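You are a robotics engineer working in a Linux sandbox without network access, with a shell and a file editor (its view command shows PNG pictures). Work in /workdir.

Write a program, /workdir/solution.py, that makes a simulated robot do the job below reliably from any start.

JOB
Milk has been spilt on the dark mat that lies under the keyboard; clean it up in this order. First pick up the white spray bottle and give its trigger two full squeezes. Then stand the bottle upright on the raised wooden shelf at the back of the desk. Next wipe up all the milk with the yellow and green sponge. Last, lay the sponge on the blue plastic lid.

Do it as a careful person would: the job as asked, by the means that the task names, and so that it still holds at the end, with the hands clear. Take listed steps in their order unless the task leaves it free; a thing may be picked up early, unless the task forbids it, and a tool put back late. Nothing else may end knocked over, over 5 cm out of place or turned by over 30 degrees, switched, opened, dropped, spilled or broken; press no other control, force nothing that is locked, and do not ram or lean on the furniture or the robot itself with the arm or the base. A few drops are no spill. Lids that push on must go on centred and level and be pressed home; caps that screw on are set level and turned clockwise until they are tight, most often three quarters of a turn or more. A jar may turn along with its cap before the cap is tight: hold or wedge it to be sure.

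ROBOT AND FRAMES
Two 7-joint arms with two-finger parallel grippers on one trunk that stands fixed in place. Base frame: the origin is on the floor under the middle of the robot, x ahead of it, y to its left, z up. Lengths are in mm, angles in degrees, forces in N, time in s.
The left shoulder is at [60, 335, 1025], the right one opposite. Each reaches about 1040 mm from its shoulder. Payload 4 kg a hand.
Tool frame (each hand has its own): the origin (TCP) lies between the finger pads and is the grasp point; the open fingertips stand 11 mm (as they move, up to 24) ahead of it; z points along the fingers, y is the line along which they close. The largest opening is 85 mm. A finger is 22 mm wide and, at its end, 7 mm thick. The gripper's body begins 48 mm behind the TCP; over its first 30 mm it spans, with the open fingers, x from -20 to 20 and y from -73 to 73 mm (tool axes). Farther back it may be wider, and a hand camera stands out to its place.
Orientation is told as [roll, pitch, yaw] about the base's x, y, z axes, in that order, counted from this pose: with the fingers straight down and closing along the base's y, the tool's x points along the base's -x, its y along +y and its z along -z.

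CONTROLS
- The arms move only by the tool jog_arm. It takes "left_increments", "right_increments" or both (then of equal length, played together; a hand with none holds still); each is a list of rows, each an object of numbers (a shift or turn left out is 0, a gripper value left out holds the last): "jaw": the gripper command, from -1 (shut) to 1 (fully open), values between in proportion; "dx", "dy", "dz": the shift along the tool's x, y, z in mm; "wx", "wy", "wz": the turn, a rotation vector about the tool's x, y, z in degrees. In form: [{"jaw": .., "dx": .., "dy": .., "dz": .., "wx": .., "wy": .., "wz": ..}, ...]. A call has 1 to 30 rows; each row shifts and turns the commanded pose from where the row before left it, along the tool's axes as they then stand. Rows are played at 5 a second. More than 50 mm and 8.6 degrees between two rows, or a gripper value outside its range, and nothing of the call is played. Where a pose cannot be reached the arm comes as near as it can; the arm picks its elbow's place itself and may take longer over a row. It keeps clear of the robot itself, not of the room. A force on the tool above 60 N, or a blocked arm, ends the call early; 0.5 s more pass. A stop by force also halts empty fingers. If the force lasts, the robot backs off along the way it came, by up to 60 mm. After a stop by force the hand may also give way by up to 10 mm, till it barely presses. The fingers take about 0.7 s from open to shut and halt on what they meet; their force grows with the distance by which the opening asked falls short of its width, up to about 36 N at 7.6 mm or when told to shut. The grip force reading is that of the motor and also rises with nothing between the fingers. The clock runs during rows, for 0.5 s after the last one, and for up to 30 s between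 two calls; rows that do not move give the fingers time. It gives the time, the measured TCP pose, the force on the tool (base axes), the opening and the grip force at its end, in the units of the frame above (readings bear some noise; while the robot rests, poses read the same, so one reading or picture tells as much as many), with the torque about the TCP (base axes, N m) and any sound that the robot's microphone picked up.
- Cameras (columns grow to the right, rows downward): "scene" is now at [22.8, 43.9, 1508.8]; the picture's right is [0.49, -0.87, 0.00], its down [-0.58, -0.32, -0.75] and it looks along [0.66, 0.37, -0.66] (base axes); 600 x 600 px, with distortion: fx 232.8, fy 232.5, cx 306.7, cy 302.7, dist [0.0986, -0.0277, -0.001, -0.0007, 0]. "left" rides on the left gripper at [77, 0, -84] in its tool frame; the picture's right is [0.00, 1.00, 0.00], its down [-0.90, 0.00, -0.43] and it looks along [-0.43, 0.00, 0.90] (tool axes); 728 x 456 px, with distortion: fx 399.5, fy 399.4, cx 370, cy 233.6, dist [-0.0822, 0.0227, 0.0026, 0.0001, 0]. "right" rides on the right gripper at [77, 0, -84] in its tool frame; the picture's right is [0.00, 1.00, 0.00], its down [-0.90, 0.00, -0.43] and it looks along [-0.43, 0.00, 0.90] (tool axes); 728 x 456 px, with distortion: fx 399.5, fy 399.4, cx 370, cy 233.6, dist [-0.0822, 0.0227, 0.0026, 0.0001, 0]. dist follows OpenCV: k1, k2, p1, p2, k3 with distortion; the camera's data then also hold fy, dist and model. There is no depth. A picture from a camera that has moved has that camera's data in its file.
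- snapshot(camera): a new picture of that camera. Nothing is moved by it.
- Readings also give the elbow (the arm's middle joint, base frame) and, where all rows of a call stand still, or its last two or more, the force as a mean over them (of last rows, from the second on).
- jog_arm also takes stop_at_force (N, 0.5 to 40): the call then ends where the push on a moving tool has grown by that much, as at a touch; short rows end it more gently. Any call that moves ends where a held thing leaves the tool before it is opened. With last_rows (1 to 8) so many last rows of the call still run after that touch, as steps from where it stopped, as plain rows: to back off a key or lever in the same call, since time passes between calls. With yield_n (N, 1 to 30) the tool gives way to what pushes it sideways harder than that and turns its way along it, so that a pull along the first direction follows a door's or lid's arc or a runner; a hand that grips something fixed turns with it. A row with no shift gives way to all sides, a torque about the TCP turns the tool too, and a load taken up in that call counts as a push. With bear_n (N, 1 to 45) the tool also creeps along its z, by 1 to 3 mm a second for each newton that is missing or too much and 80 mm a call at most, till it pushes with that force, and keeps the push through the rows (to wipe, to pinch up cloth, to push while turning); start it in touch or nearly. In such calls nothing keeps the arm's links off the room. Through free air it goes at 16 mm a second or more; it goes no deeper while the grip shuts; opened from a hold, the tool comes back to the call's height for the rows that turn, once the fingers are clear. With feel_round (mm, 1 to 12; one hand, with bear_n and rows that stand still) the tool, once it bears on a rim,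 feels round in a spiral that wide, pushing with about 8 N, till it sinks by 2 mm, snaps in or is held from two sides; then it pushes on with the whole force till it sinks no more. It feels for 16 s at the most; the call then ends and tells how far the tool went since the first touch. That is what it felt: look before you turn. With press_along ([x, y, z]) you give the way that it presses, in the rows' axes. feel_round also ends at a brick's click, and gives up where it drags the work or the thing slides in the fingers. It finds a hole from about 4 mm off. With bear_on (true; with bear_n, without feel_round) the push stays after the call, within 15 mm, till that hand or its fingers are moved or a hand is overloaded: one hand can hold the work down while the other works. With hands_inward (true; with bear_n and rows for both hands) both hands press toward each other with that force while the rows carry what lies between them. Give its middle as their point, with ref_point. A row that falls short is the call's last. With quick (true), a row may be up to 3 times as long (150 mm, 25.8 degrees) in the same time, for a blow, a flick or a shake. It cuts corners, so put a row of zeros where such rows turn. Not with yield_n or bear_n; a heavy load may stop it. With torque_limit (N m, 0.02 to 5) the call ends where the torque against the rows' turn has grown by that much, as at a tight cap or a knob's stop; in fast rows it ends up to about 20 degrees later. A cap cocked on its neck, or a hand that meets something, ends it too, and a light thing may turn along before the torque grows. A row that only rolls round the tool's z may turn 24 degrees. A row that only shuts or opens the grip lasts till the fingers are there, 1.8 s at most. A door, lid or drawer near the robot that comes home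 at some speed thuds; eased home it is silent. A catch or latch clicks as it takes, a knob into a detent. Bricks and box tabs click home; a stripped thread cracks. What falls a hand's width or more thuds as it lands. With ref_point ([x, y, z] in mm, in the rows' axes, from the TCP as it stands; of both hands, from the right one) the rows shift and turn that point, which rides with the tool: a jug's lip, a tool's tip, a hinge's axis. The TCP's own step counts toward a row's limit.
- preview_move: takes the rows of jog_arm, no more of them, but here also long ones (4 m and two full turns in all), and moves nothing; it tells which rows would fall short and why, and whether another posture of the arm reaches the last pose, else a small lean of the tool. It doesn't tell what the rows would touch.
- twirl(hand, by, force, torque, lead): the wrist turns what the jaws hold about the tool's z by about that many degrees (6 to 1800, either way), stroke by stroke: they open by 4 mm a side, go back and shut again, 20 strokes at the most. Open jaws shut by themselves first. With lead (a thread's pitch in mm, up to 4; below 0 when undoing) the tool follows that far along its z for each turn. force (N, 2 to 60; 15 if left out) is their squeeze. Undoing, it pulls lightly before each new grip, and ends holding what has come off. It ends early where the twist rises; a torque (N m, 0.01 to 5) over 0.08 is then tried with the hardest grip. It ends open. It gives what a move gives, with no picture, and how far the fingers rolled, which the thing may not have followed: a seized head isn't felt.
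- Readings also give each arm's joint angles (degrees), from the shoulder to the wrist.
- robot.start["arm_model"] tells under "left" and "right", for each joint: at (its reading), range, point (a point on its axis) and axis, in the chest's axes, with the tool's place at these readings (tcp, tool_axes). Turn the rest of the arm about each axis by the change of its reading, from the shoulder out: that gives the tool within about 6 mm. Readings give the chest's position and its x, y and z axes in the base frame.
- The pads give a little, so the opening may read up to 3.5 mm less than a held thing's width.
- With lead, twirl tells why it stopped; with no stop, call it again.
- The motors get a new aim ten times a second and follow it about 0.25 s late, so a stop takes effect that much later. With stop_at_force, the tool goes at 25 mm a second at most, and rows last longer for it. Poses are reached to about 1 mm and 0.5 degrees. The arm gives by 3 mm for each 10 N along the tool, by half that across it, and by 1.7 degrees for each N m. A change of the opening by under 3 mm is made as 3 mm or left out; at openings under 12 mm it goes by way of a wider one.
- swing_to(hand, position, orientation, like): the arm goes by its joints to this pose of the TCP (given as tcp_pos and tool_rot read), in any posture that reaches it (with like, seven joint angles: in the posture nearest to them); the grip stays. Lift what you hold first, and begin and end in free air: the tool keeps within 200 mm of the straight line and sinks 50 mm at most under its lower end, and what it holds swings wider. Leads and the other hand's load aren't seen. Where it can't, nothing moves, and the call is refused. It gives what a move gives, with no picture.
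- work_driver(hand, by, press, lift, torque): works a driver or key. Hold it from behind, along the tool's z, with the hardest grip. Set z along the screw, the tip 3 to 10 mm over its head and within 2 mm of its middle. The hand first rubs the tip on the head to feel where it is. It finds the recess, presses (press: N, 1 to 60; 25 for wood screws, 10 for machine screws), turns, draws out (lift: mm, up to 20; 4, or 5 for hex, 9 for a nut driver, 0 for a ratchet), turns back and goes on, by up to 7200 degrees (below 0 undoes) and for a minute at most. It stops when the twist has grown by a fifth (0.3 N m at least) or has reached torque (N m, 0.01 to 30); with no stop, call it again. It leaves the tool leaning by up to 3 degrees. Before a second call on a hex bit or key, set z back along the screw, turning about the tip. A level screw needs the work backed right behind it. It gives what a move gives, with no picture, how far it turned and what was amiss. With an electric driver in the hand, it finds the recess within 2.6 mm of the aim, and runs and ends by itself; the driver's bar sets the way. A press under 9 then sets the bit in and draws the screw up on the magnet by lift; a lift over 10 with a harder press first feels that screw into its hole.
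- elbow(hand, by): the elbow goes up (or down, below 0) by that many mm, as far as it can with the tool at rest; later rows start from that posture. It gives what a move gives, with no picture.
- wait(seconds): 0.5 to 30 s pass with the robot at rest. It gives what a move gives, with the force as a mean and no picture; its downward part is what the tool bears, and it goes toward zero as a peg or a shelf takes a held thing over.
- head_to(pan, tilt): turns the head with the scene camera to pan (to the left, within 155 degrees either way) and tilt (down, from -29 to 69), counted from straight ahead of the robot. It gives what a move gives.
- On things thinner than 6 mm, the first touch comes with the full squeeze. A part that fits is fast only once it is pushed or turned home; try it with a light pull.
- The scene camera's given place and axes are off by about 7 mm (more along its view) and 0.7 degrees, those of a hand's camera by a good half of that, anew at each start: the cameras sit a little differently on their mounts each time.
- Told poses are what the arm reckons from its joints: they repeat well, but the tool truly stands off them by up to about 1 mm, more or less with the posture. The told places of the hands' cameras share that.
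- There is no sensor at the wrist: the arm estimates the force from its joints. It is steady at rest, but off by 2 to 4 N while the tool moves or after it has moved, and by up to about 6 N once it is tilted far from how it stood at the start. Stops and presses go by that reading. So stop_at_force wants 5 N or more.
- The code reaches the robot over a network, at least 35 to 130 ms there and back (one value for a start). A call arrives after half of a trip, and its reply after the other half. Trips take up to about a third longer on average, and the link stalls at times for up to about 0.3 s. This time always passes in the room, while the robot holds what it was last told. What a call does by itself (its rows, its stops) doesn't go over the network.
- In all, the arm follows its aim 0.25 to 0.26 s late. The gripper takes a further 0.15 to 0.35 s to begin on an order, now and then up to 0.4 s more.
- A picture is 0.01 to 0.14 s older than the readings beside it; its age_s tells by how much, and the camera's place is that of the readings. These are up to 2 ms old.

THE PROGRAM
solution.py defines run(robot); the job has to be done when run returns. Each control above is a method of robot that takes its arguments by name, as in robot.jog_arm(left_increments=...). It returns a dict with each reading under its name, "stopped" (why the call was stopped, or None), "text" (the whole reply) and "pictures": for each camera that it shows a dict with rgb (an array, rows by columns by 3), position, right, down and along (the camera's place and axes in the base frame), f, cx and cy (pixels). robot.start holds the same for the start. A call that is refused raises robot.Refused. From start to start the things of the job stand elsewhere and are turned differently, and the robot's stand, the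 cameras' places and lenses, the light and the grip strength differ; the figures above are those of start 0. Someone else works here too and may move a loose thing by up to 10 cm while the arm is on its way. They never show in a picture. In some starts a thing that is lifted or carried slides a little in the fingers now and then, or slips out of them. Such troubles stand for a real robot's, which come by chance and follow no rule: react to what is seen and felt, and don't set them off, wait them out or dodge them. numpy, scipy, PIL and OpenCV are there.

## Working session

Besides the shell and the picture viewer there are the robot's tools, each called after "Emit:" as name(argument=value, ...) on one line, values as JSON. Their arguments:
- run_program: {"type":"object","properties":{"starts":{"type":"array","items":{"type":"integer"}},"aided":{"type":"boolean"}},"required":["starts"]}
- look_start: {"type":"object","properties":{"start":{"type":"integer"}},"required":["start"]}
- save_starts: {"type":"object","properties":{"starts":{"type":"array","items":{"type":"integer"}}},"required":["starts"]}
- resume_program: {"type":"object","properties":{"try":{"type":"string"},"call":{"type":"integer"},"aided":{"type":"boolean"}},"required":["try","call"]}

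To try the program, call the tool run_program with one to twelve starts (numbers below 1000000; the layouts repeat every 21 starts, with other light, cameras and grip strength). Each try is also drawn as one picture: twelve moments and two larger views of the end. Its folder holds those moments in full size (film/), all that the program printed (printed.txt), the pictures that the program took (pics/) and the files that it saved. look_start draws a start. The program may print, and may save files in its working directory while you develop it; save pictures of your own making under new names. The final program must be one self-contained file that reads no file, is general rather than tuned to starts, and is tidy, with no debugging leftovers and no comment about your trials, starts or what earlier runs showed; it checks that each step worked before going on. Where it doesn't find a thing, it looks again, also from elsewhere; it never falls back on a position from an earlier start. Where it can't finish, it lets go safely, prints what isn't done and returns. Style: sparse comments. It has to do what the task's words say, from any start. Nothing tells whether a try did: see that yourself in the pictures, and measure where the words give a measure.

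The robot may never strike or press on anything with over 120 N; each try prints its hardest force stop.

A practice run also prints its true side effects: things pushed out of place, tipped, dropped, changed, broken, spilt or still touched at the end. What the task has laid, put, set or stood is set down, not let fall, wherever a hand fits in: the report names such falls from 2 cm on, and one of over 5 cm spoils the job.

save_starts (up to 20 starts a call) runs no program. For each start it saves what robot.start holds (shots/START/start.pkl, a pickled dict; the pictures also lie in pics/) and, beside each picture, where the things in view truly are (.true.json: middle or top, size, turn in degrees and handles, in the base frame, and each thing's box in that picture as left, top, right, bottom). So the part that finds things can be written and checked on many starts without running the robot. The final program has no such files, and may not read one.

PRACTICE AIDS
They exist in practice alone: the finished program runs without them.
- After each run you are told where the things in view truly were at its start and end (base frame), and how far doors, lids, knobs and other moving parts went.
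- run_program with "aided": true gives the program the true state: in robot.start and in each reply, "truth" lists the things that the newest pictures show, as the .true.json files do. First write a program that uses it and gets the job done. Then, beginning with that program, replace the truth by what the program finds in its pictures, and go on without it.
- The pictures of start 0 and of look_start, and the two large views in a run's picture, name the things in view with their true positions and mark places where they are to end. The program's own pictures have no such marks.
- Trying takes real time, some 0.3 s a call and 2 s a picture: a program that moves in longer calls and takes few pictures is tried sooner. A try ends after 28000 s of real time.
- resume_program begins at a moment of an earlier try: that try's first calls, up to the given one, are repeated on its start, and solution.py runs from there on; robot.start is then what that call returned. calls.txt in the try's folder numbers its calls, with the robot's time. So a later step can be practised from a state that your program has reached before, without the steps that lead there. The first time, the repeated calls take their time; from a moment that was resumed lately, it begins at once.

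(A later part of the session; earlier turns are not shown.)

```bash
cd /workdir; timeout 560 python3 dev/stress.py "[(i,0,k) for k in ('none',) for i in range(21)]" | tail -30
```

```text
(0, 0, 'none') 5s n93 b(0,60) ST[-50,-240,65 miss -20] >-80,-260,40 bN(-160,2) >385,-110,100 s(0,45) rub h-94 n3 x-30..30 y-68..68 >-35,-70,-160
(1, 0, 'none') 5s n87 b(180,75) ST[10,-240,73 miss 0] >10,-260,80 bN(180,2) >360,-110,120 s(0,45) rub h-94 n3 x-30..30 y-68..68 >-35,-70,-160
(2, 0, 'none') 5s n83 b(180,75) ST[10,-290,69 miss 0] >10,-305,80 bN(180,2) >385,-110,140 s(180,70) rub h-83 n3 x-32..20 y-57..57 >-0,-70,-80
(3, 0, 'none') 5s n97 b(0,50) ST[-50,-20,87 miss 0] >10,-215,20 bN(-100,2) >410,-110,60 s(0,55) rub h-84 n3 x-31..19 y-56..56 >0,-35,20
(4, 0, 'none') 5s n98 b(180,75) ST[-50,-240,85 miss 0] >-80,-260,80 bN(160,2) >410,-110,140 s(180,55) rub h-83 n3 x-32..32 y-69..69 >-0,-35,80
(5, 0, 'none') 7s n95 b(180,75) ST[10,-90,79 miss 0] >10,-260,100 bN(180,2) >410,-110,140 s(0,70) rub h-104 n3 x-34..22 y-60..60 >0,-70,-100
(6, 0, 'none') 8s n105 b(180,60) ST[-50,-20,87 miss 0] >55,-260,120 bN(180,2) >410,-110,140 s(0,55) rub h-89 n3 x-28..28 y-66..66 >-35,-70,-80
(7, 0, 'none') 5s n98 b(0,75) ST[-50,-240,65 miss -20] >-35,-260,40 bN(-160,2) >385,-110,100 s(0,55) rub h-79 n3 x-33..21 y-59..59 >-35,-70,-80
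(8, 0, 'none') 5s n96 b(0,75) ST[10,-240,53 miss -20] >-35,-215,20 bN(-140,2) >410,-110,80 s(0,55) rub h-84 n3 x-31..31 y-68..68 >0,-35,20
(9, 0, 'none') 6s n91 b(0,75) ST[10,-240,53 miss -20] >-35,-260,20 bN(-140,2) >410,-110,80 s(0,55) rub h-84 n3 x-31..31 y-68..68 >0,-35,20
(10, 0, 'none') 7s n90 b(180,60) ST[-50,-240,85 miss 0] >-80,-260,100 bN(180,2) >385,-110,140 s(180,55) rub h-100 n3 x-33..21 y-59..59 >-35,-70,-80
(11, 0, 'none') 4s n83 b(180,90) ST[10,-240,73 miss 0] >-35,-260,80 bN(160,2) >385,-110,160 s(180,70) rub h-78 n3 x-34..22 y-59..59 >0,-70,-80
(12, 0, 'none') 5s n100 b(0,90) ST[-50,-290,84 miss 0] >-125,-260,80 bN(180,2) >410,-110,120 s(180,55) rub h-98 n3 x-32..32 y-69..69 >-0,-70,-140
(13, 0, 'none') 6s n107 nopick bN(-120,2) >145,-305,100 b(180,60) ST[70,-290,57 miss 0] >55,-305,80 bN(180,2) >410,-110,120 s(180,55) rub h-98 n3 x-32..32 y-69..69 >-0,-70,-140
(14, 0, 'none') 4s n96 b(0,50) ST[-50,-20,67 miss -20] >-35,-215,20 bN(-140,2) >410,-110,80 s(180,55) rub h-84 n3 x-31..19 y-56..56 >0,-35,20
(15, 0, 'none') 5s n100 b(180,90) ST[-50,-240,85 miss 0] >-125,-260,80 bN(180,2) >410,-110,120 s(180,55) rub h-84 n3 x-31..31 y-68..68 >0,-70,-140
(16, 0, 'none') 5s n93 b(0,75) ST[-50,-240,65 miss -20] >-35,-260,60 bN(180,2) >385,-110,120 s(180,70) rub h-78 n3 x-34..22 y-59..59 >0,-70,-80
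(17, 0, 'none') 5s n97 b(0,60) ST[-50,-240,65 miss -20] >10,-260,40 bN(-140,2) >410,-110,80 s(180,70) rub h-83 n3 x-32..20 y-57..57 >-0,-70,-80
(18, 0, 'none') 5s n93 b(0,75) ST[-50,-240,65 miss -20] >-35,-215,20 bN(-140,2) >385,-110,80 s(180,55) rub h-79 n3 x-33..21 y-59..59 >0,-35,20
(19, 0, 'none') 5s n93 b(180,90) ST[-170,-290,114 miss 0] >-170,-305,100 bN(120,2) >385,-110,180 s(0,55) rub h-93 n3 x-29..29 y-67..67 >0,-70,-140
(20, 0, 'none') 7s n95 b(180,75) ST[10,-90,79 miss 0] >10,-260,100 bN(180,2) >410,-110,160 s(0,70) rub h-104 n3 x-34..22 y-60..60 >0,-70,-100
```

```bash
cd /workdir; timeout 570 python3 dev/stress.py "[(i,0,k) for k in ('slide1','drop2') for i in range(21)]" | grep "TROUBLE\|SHORT\|HIT\|Not done" | cut -c1-260
```

```text
(no output)
```

```bash
cd /workdir; python3 dev/verify.py 056; cp pics/m.png pics/v056.png; python3 dev/diffall.py 056; cp pics/m.png pics/d056.png
```

```text
12
12
```

View /workdir/pics/v056.png

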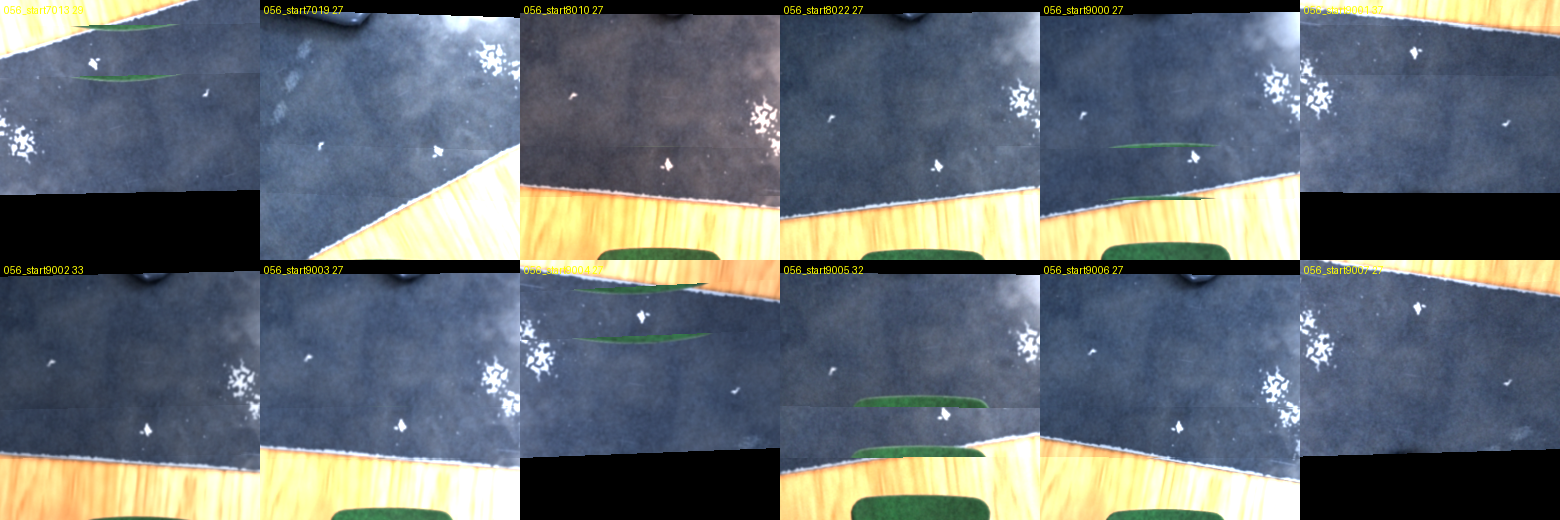

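View /workdir/pics/d056.png

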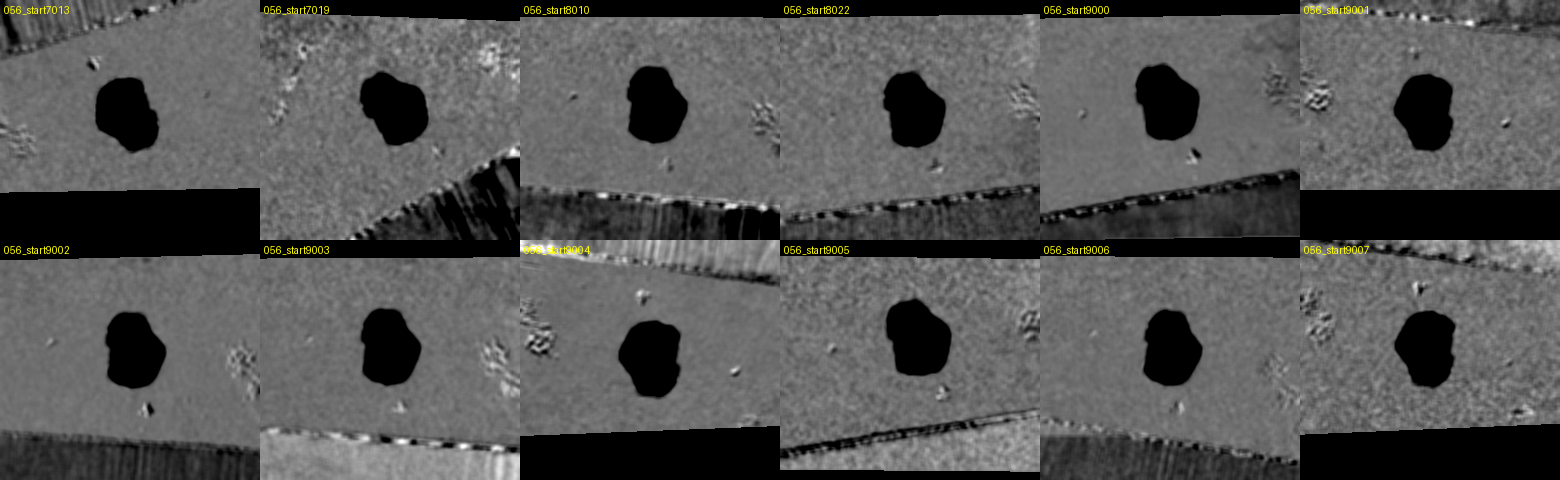

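Emit:
run_program(starts=[9008,9009,9010,9011,9012,9013,9014,9015,9016,9017,9018,9022], aided=false)

```text
start 9008: the program ran to its end; ended at 291 s after 148 calls; force stops 0; side effects: none; picture: runs/059_start9008/film.png
truly, at the start (base frame, mm): spray bottle middle [340.0, -770.0, 840.0], turned 165.0 degrees; spray bottle trigger middle [376.0, -779.0, 930.0], turned to -0.0 degrees (shut 0.0, open 20.0); desk shelf top [686.0, -884.0, 915.0], turned -135.0 degrees; sponge middle [145.0, -552.0, 721.0]; box lid middle [481.0, -509.0, 717.0], turned -45.0 degrees
truly, at the end (base frame, mm): spray bottle middle [697.0, -881.0, 1050.0], turned 116.0 degrees; spray bottle trigger middle [713.0, -914.0, 1140.0], turned to -0.0 degrees (shut 0.0, open 20.0); sponge middle [405.0, -534.0, 741.0]; box lid middle [481.0, -509.0, 717.0], turned -45.0 degrees
truly, parts that move: spray bottle trigger turns from 0 (shut) to 20 (open) degrees: -0 at the start, -0 to 20 on the way, -0 at the end; loudspeaker volume knob turns from 0 (shut) to 270 (open) degrees: 0 at the start, 0 to 0 on the way, 0 at the end; control key slides from 0 (shut) to 4 (open) mm: -0 at the start, -0 to -0 on the way, -0 at the end; shift key slides from 0 (shut) to 4 (open) mm: -0 at the start, -0 to -0 on the way, -0 at the end; function key slides from 0 (shut) to 4 (open) mm: -0 at the start, -0 to -0 on the way, -0 at the end; caps lock key slides from 0 (shut) to 4 (open) mm: -0 at the start, -0 to -0 on the way, -0 at the end; alt key slides from 0 (shut) to 4 (open) mm: -0 at the start, -0 to -0 on the way, -0 at the end; letter z key slides from 0 (shut) to 4 (open) mm: -0 at the start, -0 to -0 on the way, -0 at the end

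start 9009: the program ran to its end; ended at 274 s after 144 calls; force stops 0; side effects: none; picture: runs/059_start9009/film.png
truly, at the start (base frame, mm): spray bottle middle [806.0, 395.0, 840.0], turned 19.0 degrees; spray bottle trigger middle [772.0, 383.0, 930.0], turned to -0.0 degrees (shut 0.0, open 20.0); desk shelf top [884.0, 686.0, 915.0], turned -45.0 degrees; sponge middle [609.0, 79.0, 721.0]; box lid middle [509.0, 481.0, 717.0], turned 45.0 degrees
truly, at the end (base frame, mm): spray bottle middle [858.0, 673.0, 1050.0], turned 146.0 degrees; spray bottle trigger middle [889.0, 652.0, 1140.0], turned to -0.0 degrees (shut 0.0, open 20.0); sponge middle [538.0, 458.0, 741.0]; box lid middle [509.0, 481.0, 717.0], turned 45.0 degrees
truly, parts that move: spray bottle trigger turns from 0 (shut) to 20 (open) degrees: -0 at the start, -0 to 20 on the way, -0 at the end; loudspeaker volume knob turns from 0 (shut) to 270 (open) degrees: 0 at the start, 0 to 0 on the way, 0 at the end; control key slides from 0 (shut) to 4 (open) mm: -0 at the start, -0 to -0 on the way, -0 at the end; shift key slides from 0 (shut) to 4 (open) mm: -0 at the start, -0 to -0 on the way, -0 at the end; function key slides from 0 (shut) to 4 (open) mm: -0 at the start, -0 to -0 on the way, -0 at the end; alt key slides from 0 (shut) to 4 (open) mm: -0 at the start, -0 to -0 on the way, -0 at the end; caps lock key slides from 0 (shut) to 4 (open) mm: -0 at the start, -0 to -0 on the way, -0 at the end; letter z key slides from 0 (shut) to 4 (open) mm: -0 at the start, -0 to -0 on the way, -0 at the end

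start 9010: the program ran to its end; ended at 249 s after 131 calls; force stops 0; side effects: none; picture: runs/059_start9010/film.png
truly, at the start (base frame, mm): spray bottle middle [761.0, 371.0, 840.0], turned 156.0 degrees; spray bottle trigger middle [794.0, 356.0, 930.0], turned to -0.0 degrees (shut 0.0, open 20.0); desk shelf top [884.0, 686.0, 915.0], turned -45.0 degrees; sponge middle [623.0, 179.0, 721.0]; box lid middle [509.0, 481.0, 717.0], turned 45.0 degrees
truly, at the end (base frame, mm): spray bottle middle [845.0, 656.0, 1050.0], turned 165.0 degrees; spray bottle trigger middle [881.0, 647.0, 1140.0], turned to -0.0 degrees (shut 0.0, open 20.0); sponge middle [556.0, 427.0, 741.0]; box lid middle [509.0, 481.0, 717.0], turned 45.0 degrees
truly, parts that move: spray bottle trigger turns from 0 (shut) to 20 (open) degrees: -0 at the start, -0 to 20 on the way, -0 at the end; loudspeaker volume knob turns from 0 (shut) to 270 (open) degrees: 0 at the start, 0 to 0 on the way, 0 at the end; control key slides from 0 (shut) to 4 (open) mm: -0 at the start, -0 to -0 on the way, -0 at the end; shift key slides from 0 (shut) to 4 (open) mm: -0 at the start, -0 to -0 on the way, -0 at the end; function key slides from 0 (shut) to 4 (open) mm: -0 at the start, -0 to -0 on the way, -0 at the end; caps lock key slides from 0 (shut) to 4 (open) mm: -0 at the start, -0 to -0 on the way, -0 at the end; tab key slides from 0 (shut) to 4 (open) mm: -0 at the start, -0 to -0 on the way, -0 at the end; alt key slides from 0 (shut) to 4 (open) mm: -0 at the start, -0 to -0 on the way, -0 at the end

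start 9011: the program ran to its end; ended at 262 s after 137 calls; force stops 0; side effects: none; picture: runs/059_start9011/film.png
truly, at the start (base frame, mm): spray bottle middle [658.0, 218.0, 840.0], turned 97.0 degrees; spray bottle trigger middle [662.0, 182.0, 930.0], turned to -0.0 degrees (shut 0.0, open 20.0); desk shelf top [848.0, 651.0, 915.0], turned -45.0 degrees; sponge middle [537.0, 89.0, 721.0]; box lid middle [474.0, 446.0, 717.0], turned 45.0 degrees
truly, at the end (base frame, mm): spray bottle middle [843.0, 655.0, 1050.0], turned -175.0 degrees; desk shelf top [848.0, 651.0, 915.0], turned -45.0 degrees; sponge middle [522.0, 392.0, 741.0]; box lid middle [474.0, 446.0, 717.0], turned 45.0 degrees
truly, parts that move: spray bottle trigger turns from 0 (shut) to 20 (open) degrees: -0 at the start, -0 to 20 on the way, -0 at the end; loudspeaker volume knob turns from 0 (shut) to 270 (open) degrees: 0 at the start, 0 to 0 on the way, 0 at the end; control key slides from 0 (shut) to 4 (open) mm: -0 at the start, -0 to -0 on the way, -0 at the end; shift key slides from 0 (shut) to 4 (open) mm: -0 at the start, -0 to -0 on the way, -0 at the end; function key slides from 0 (shut) to 4 (open) mm: -0 at the start, -0 to -0 on the way, -0 at the end; escape key slides from 0 (shut) to 4 (open) mm: -0 at the start, -0 to -0 on the way, -0 at the end; space key slides from 0 (shut) to 4 (open) mm: -0 at the start, -0 to -0 on the way, -0 at the end; end key slides from 0 (shut) to 4 (open) mm: -0 at the start, -0 to -0 on the way, -0 at the end

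start 9012: the program ran to its end; ended at 282 s after 143 calls; force stops 0; side effects: none; picture: runs/059_start9012/film.png
truly, at the start (base frame, mm): spray bottle middle [839.0, 370.0, 840.0], turned 44.0 degrees; spray bottle trigger middle [812.0, 344.0, 930.0], turned to -0.0 degrees (shut 0.0, open 20.0); desk shelf top [884.0, 615.0, 915.0], turned -45.0 degrees; sponge middle [618.0, 115.0, 721.0]; box lid middle [509.0, 410.0, 717.0], turned 45.0 degrees
truly, at the end (base frame, mm): spray bottle middle [870.0, 619.0, 1050.0], turned 105.0 degrees; spray bottle trigger middle [879.0, 584.0, 1140.0], turned to -0.0 degrees (shut 0.0, open 20.0); desk shelf top [884.0, 615.0, 915.0], turned -45.0 degrees; sponge middle [531.0, 383.0, 741.0]; box lid middle [509.0, 410.0, 717.0], turned 45.0 degrees
truly, parts that move: spray bottle trigger turns from 0 (shut) to 20 (open) degrees: -0 at the start, -0 to 20 on the way, -0 at the end; loudspeaker volume knob turns from 0 (shut) to 270 (open) degrees: 0 at the start, 0 to 0 on the way, 0 at the end; control key slides from 0 (shut) to 4 (open) mm: -0 at the start, -0 to -0 on the way, -0 at the end; function key slides from 0 (shut) to 4 (open) mm: -0 at the start, -0 to -0 on the way, -0 at the end; shift key slides from 0 (shut) to 4 (open) mm: -0 at the start, -0 to -0 on the way, -0 at the end; alt key slides from 0 (shut) to 4 (open) mm: -0 at the start, -0 to -0 on the way, -0 at the end; caps lock key slides from 0 (shut) to 4 (open) mm: -0 at the start, -0 to -0 on the way, -0 at the end; letter z key slides from 0 (shut) to 4 (open) mm: -0 at the start, -0 to -0 on the way, -0 at the end

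start 9013: the program ran to its end; ended at 283 s after 147 calls; force stops 0; side effects: none; picture: runs/059_start9013/film.png
truly, at the start (base frame, mm): spray bottle middle [579.0, 220.0, 840.0], turned 132.0 degrees; spray bottle trigger middle [603.0, 193.0, 930.0], turned to -0.0 degrees (shut 0.0, open 20.0); desk shelf top [848.0, 651.0, 915.0], turned -45.0 degrees; sponge middle [749.0, 262.0, 721.0]; box lid middle [474.0, 446.0, 717.0], turned 45.0 degrees
truly, at the end (base frame, mm): spray bottle middle [849.0, 662.0, 1050.0], turned -176.0 degrees; spray bottle trigger middle [886.0, 664.0, 1140.0], turned to -0.0 degrees (shut 0.0, open 20.0); desk shelf top [848.0, 651.0, 915.0], turned -45.0 degrees; sponge middle [512.0, 431.0, 741.0]; box lid middle [474.0, 446.0, 717.0], turned 45.0 degrees
truly, parts that move: spray bottle trigger turns from 0 (shut) to 20 (open) degrees: -0 at the start, -0 to 20 on the way, -0 at the end; space key slides from 0 (shut) to 4 (open) mm: -0 at the start, -0 to -0 on the way, -0 at the end; alt key slides from 0 (shut) to 4 (open) mm: -0 at the start, -0 to -0 on the way, -0 at the end; function key slides from 0 (shut) to 4 (open) mm: -0 at the start, -0 to -0 on the way, -0 at the end; second alt key slides from 0 (shut) to 4 (open) mm: -0 at the start, -0 to -0 on the way, -0 at the end; letter b key slides from 0 (shut) to 4 (open) mm: -0 at the start, -0 to -0 on the way, -0 at the end; letter v key slides from 0 (shut) to 4 (open) mm: -0 at the start, -0 to -0 on the way, -0 at the end; letter n key slides from 0 (shut) to 4 (open) mm: -0 at the start, -0 to -0 on the way, -0 at the end

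start 9014: the program ran to its end; ended at 280 s after 142 calls; force stops 0; side effects: none; picture: runs/059_start9014/film.png
truly, at the start (base frame, mm): spray bottle middle [358.0, -789.0, 840.0], turned 99.0 degrees; spray bottle trigger middle [364.0, -825.0, 930.0], turned to -0.0 degrees (shut 0.0, open 20.0); sponge middle [226.0, -561.0, 721.0]; box lid middle [481.0, -509.0, 717.0], turned -45.0 degrees
truly, at the end (base frame, mm): spray bottle middle [696.0, -879.0, 1050.0], turned 115.0 degrees; spray bottle trigger middle [711.0, -912.0, 1140.0], turned to -0.0 degrees (shut 0.0, open 20.0); desk shelf top [686.0, -884.0, 915.0], turned -135.0 degrees; sponge middle [405.0, -536.0, 741.0]; box lid middle [481.0, -509.0, 717.0], turned -45.0 degrees
truly, parts that move: spray bottle trigger turns from 0 (shut) to 20 (open) degrees: -0 at the start, -0 to 20 on the way, -0 at the end; loudspeaker volume knob turns from 0 (shut) to 270 (open) degrees: 0 at the start, 0 to 0 on the way, 0 at the end; control key slides from 0 (shut) to 4 (open) mm: -0 at the start, -0 to -0 on the way, -0 at the end; shift key slides from 0 (shut) to 4 (open) mm: -0 at the start, -0 to -0 on the way, -0 at the end; function key slides from 0 (shut) to 4 (open) mm: -0 at the start, -0 to -0 on the way, -0 at the end; alt key slides from 0 (shut) to 4 (open) mm: -0 at the start, -0 to -0 on the way, -0 at the end; space key slides from 0 (shut) to 4 (open) mm: -0 at the start, -0 to -0 on the way, -0 at the end; letter h key slides from 0 (shut) to 4 (open) mm: -0 at the start, -0 to -0 on the way, -0 at the end

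start 9015: the program ran to its end; ended at 293 s after 151 calls; force stops 0; side effects: none; picture: runs/059_start9015/film.png
truly, at the start (base frame, mm): spray bottle middle [409.0, -844.0, 840.0], turned -163.0 degrees; spray bottle trigger middle [444.0, -833.0, 930.0], turned to -0.0 degrees (shut 0.0, open 20.0); desk shelf top [686.0, -884.0, 915.0], turned -135.0 degrees; sponge middle [187.0, -536.0, 721.0]; box lid middle [481.0, -509.0, 717.0], turned -45.0 degrees
truly, at the end (base frame, mm): spray bottle middle [697.0, -881.0, 1050.0], turned 94.0 degrees; spray bottle trigger middle [699.0, -918.0, 1140.0], turned to -0.0 degrees (shut 0.0, open 20.0); desk shelf top [686.0, -884.0, 915.0], turned -135.0 degrees; sponge middle [435.0, -465.0, 741.0]; box lid middle [481.0, -509.0, 717.0], turned -45.0 degrees
truly, parts that move: spray bottle trigger turns from 0 (shut) to 20 (open) degrees: -0 at the start, -0 to 20 on the way, -0 at the end; loudspeaker volume knob turns from 0 (shut) to 270 (open) degrees: 0 at the start, 0 to 0 on the way, 0 at the end; control key slides from 0 (shut) to 4 (open) mm: -0 at the start, -0 to -0 on the way, -0 at the end; shift key slides from 0 (shut) to 4 (open) mm: -0 at the start, -0 to -0 on the way, -0 at the end; caps lock key slides from 0 (shut) to 4 (open) mm: -0 at the start, -0 to -0 on the way, -0 at the end; tab key slides from 0 (shut) to 4 (open) mm: -0 at the start, -0 to -0 on the way, -0 at the end; function key slides from 0 (shut) to 4 (open) mm: -0 at the start, -0 to -0 on the way, -0 at the end; letter z key slides from 0 (shut) to 4 (open) mm: -0 at the start, -0 to -0 on the way, -0 at the end
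Trouble while squeezing the trigger twice: the right arm did not get there: stopped in row 1 (right hand): the held thing left the tool; the commanded pose is now the measured one.

start 9016: the program ran to its end; ended at 276 s after 139 calls; force stops 0; side effects: none; picture: runs/059_start9016/film.png
truly, at the start (base frame, mm): spray bottle middle [684.0, 253.0, 840.0], turned 43.0 degrees; spray bottle trigger middle [657.0, 228.0, 930.0], turned to -0.0 degrees (shut 0.0, open 20.0); sponge middle [579.0, 155.0, 721.0]; box lid middle [509.0, 481.0, 717.0], turned 45.0 degrees
truly, at the end (base frame, mm): spray bottle middle [848.0, 675.0, 1050.0], turned 142.0 degrees; spray bottle trigger middle [877.0, 653.0, 1140.0], turned to -0.0 degrees (shut 0.0, open 20.0); sponge middle [534.0, 403.0, 742.0]; box lid middle [509.0, 481.0, 717.0], turned 45.0 degrees
truly, parts that move: spray bottle trigger turns from 0 (shut) to 20 (open) degrees: -0 at the start, -0 to 20 on the way, -0 at the end; control key slides from 0 (shut) to 4 (open) mm: -0 at the start, -0 to -0 on the way, -0 at the end; shift key slides from 0 (shut) to 4 (open) mm: -0 at the start, -0 to -0 on the way, -0 at the end; loudspeaker volume knob turns from 0 (shut) to 270 (open) degrees: 0 at the start, 0 to 0 on the way, 0 at the end; function key slides from 0 (shut) to 4 (open) mm: -0 at the start, -0 to -0 on the way, -0 at the end; caps lock key slides from 0 (shut) to 4 (open) mm: -0 at the start, -0 to -0 on the way, -0 at the end; alt key slides from 0 (shut) to 4 (open) mm: -0 at the start, -0 to -0 on the way, -0 at the end; letter z key slides from 0 (shut) to 4 (open) mm: -0 at the start, -0 to -0 on the way, -0 at the end

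start 9017: the program ran to its end; ended at 273 s after 142 calls; force stops 0; side effects: none; picture: runs/059_start9017/film.png
truly, at the start (base frame, mm): spray bottle middle [694.0, 268.0, 840.0], turned -48.0 degrees; spray bottle trigger middle [669.0, 295.0, 930.0], turned to -0.0 degrees (shut 0.0, open 20.0); desk shelf top [884.0, 615.0, 915.0], turned -45.0 degrees; sponge middle [627.0, 80.0, 721.0]; box lid middle [509.0, 410.0, 717.0], turned 45.0 degrees
truly, at the end (base frame, mm): spray bottle middle [875.0, 624.0, 1050.0], turned 123.0 degrees; spray bottle trigger middle [895.0, 593.0, 1140.0], turned to -0.0 degrees (shut 0.0, open 20.0); desk shelf top [884.0, 615.0, 915.0], turned -45.0 degrees; sponge middle [534.0, 387.0, 741.0]; box lid middle [509.0, 410.0, 717.0], turned 45.0 degrees
truly, parts that move: spray bottle trigger turns from 0 (shut) to 20 (open) degrees: -0 at the start, -0 to 20 on the way, -0 at the end; loudspeaker volume knob turns from 0 (shut) to 270 (open) degrees: 0 at the start, 0 to 0 on the way, 0 at the end; control key slides from 0 (shut) to 4 (open) mm: -0 at the start, -0 to -0 on the way, -0 at the end; shift key slides from 0 (shut) to 4 (open) mm: -0 at the start, -0 to -0 on the way, -0 at the end; function key slides from 0 (shut) to 4 (open) mm: -0 at the start, -0 to -0 on the way, -0 at the end; caps lock key slides from 0 (shut) to 4 (open) mm: -0 at the start, -0 to -0 on the way, -0 at the end; alt key slides from 0 (shut) to 4 (open) mm: -0 at the start, -0 to -0 on the way, -0 at the end; letter z key slides from 0 (shut) to 4 (open) mm: -0 at the start, -0 to -0 on the way, -0 at the end

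start 9018: the program ran to its end; ended at 356 s after 191 calls; force stops 0; side effects: none; picture: runs/059_start9018/film.png
truly, at the start (base frame, mm): spray bottle middle [710.0, 272.0, 840.0], turned -9.0 degrees; spray bottle trigger middle [674.0, 278.0, 930.0], turned to -0.0 degrees (shut 0.0, open 20.0); sponge middle [560.0, 163.0, 721.0]; box lid middle [509.0, 410.0, 717.0], turned 45.0 degrees
truly, at the end (base frame, mm): spray bottle middle [877.0, 621.0, 1050.0], turned 165.0 degrees; spray bottle trigger middle [913.0, 612.0, 1140.0], turned to -0.0 degrees (shut 0.0, open 20.0); desk shelf top [884.0, 615.0, 915.0], turned -45.0 degrees; sponge middle [534.0, 384.0, 741.0]; box lid middle [509.0, 410.0, 717.0], turned 45.0 degrees
truly, parts that move: spray bottle trigger turns from 0 (shut) to 20 (open) degrees: -0 at the start, -0 to 20 on the way, -0 at the end; loudspeaker volume knob turns from 0 (shut) to 270 (open) degrees: 0 at the start, 0 to 0 on the way, 0 at the end; space key slides from 0 (shut) to 4 (open) mm: -0 at the start, -0 to -0 on the way, -0 at the end; letter k key slides from 0 (shut) to 4 (open) mm: -0 at the start, -0 to -0 on the way, -0 at the end; menu key slides from 0 (shut) to 4 (open) mm: -0 at the start, -0 to -0 on the way, -0 at the end; second shift key slides from 0 (shut) to 4 (open) mm: -0 at the start, -0 to -0 on the way, -0 at the end; second control key slides from 0 (shut) to 4 (open) mm: -0 at the start, -0 to -0 on the way, -0 at the end; enter key slides from 0 (shut) to 4 (open) mm: -0 at the start, -0 to -0 on the way, -0 at the end
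Trouble while squeezing the trigger twice: the bottle has slid in the fingers.
Trouble while squeezing the trigger twice: the bottle has slid in the fingers.

start 9022: the program ran to its end; ended at 309 s after 163 calls; force stops 0; side effects: none; picture: runs/059_start9022/film.png
truly, at the start (base frame, mm): spray bottle middle [797.0, 341.0, 840.0], turned 72.0 degrees; spray bottle trigger middle [786.0, 306.0, 930.0], turned to -0.0 degrees (shut 0.0, open 20.0); sponge middle [611.0, 307.0, 721.0]; box lid middle [474.0, 446.0, 717.0], turned 45.0 degrees
truly, at the end (base frame, mm): spray bottle middle [841.0, 660.0, 1050.0], turned 165.0 degrees; spray bottle trigger middle [877.0, 651.0, 1140.0], turned to -0.0 degrees (shut 0.0, open 20.0); desk shelf top [848.0, 651.0, 915.0], turned -45.0 degrees; sponge middle [473.0, 399.0, 741.0]; box lid middle [474.0, 446.0, 717.0], turned 45.0 degrees
truly, parts that move: spray bottle trigger turns from 0 (shut) to 20 (open) degrees: -0 at the start, -0 to 20 on the way, -0 at the end; loudspeaker volume knob turns from 0 (shut) to 270 (open) degrees: 0 at the start, 0 to 0 on the way, 0 at the end; control key slides from 0 (shut) to 4 (open) mm: -0 at the start, -0 to -0 on the way, -0 at the end; caps lock key slides from 0 (shut) to 4 (open) mm: -0 at the start, -0 to -0 on the way, -0 at the end; shift key slides from 0 (shut) to 4 (open) mm: -0 at the start, -0 to -0 on the way, -0 at the end; tab key slides from 0 (shut) to 4 (open) mm: -0 at the start, -0 to -0 on the way, -0 at the end; tick key slides from 0 (shut) to 4 (open) mm: -0 at the start, -0 to -0 on the way, -0 at the end; volume control dial turns from 0 (shut) to 240 (open) degrees: 120 at the start, 120 to 120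 on the way, 120 at the end
```

```bash
cd /workdir; python3 dev/verify.py 059; cp pics/m.png pics/v059.png; python3 dev/diffall.py 059; cp pics/m.png pics/d059.png; python3 -c "
from PIL import Image
a=Image.open('pics/v059.png');b=Image.open('pics/d059.png')
W=Image.new('RGB',(a.width,a.height+b.height));W.paste(a,(0,0));W.paste(b,(0,a.height));W.save('pics/m.png')"; grep -H . runs/059_*/printed.txt; head -c 1500 runs/059_start9015/calls.txt
```

```text
12
12
runs/059_start9015/printed.txt:Trouble while squeezing the trigger twice: the right arm did not get there: stopped in row 1 (right hand): the held thing left the tool; the commanded pose is now the measured one.
runs/059_start9018/printed.txt:Trouble while squeezing the trigger twice: the bottle has slid in the fingers.
runs/059_start9018/printed.txt:Trouble while squeezing the trigger twice: the bottle has slid in the fingers.
1 4.7 s jog_arm
2 8.6 s jog_arm
3 9.7 s wait
4 9.8 s snapshot
5 15.5 s jog_arm
6 18.1 s jog_arm
7 19.2 s wait
8 19.3 s snapshot
9 20.8 s jog_arm
10 21.9 s wait
11 22.0 s snapshot
12 23.2 s jog_arm
13 25.2 s jog_arm
14 27.8 s jog_arm
15 29.3 s jog_arm
16 30.1 s jog_arm
17 31.4 s wait
18 32.7 s wait
19 35.5 s jog_arm
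20 37.3 s jog_arm
21 38.4 s wait
22 38.5 s snapshot
23 40.8 s jog_arm
24 42.6 s jog_arm
25 43.7 s wait
26 43.8 s snapshot
27 45.3 s jog_arm
28 46.4 s wait
29 46.5 s snapshot
30 47.7 s jog_arm
31 49.7 s jog_arm
32 52.5 s jog_arm
33 53.9 s jog_arm
34 55.1 s jog_arm
35 61.7 s jog_arm
36 62.9 s jog_arm
37 68.9 s jog_arm
38 71.9 s jog_arm
39 72.7 s jog_arm
40 73.8 s wait
41 73.9 s snapshot
42 75.3 s jog_arm
43 76.5 s wait
44 76.6 s snapshot
45 78.6 s jog_arm
46 81.0 s jog_arm
47 82.4 s jog_arm
48 84.2 s jog_arm
49 86.5 s jog_arm
50 88.3 s jog_arm
51 90.5 s jog_arm
52 92.5 s jog_arm
53 94.2 s jog_arm
54 96.5 s jog_arm
55 98.3 s jog_arm
56 100.1 s jog_arm
57 101.9 s jog_arm
58 103.0 s wait
59 103.1 s snapshot
60 108.7 s jog_arm
61 111.2 s jog_arm
62 112.1 s jog_arm
63 117.0 s jog_arm
64 119.4 s jog_arm
65 121.4 s jog_arm
66 122.5 s wait
67 122.6 s snapshot
68 125.7 s swing_to
69 128.4 s swing_to
70 129.6 s jog_arm
71 131.8 s jog_arm
72 132.9 s wait
73 133.0 s snapshot
74 134.7 s jog_arm
75 135.8 s wait
76 135.9 s snapshot
77 137.0 s jog_arm
78 139.0 s jog_arm
79 141.6 s jog_arm
80 143.2 s jog_arm
81 146.2 s jog_arm
82 152.4 s jog_arm
83 157.5 s jog_arm
84 160.9 s jog_arm
```

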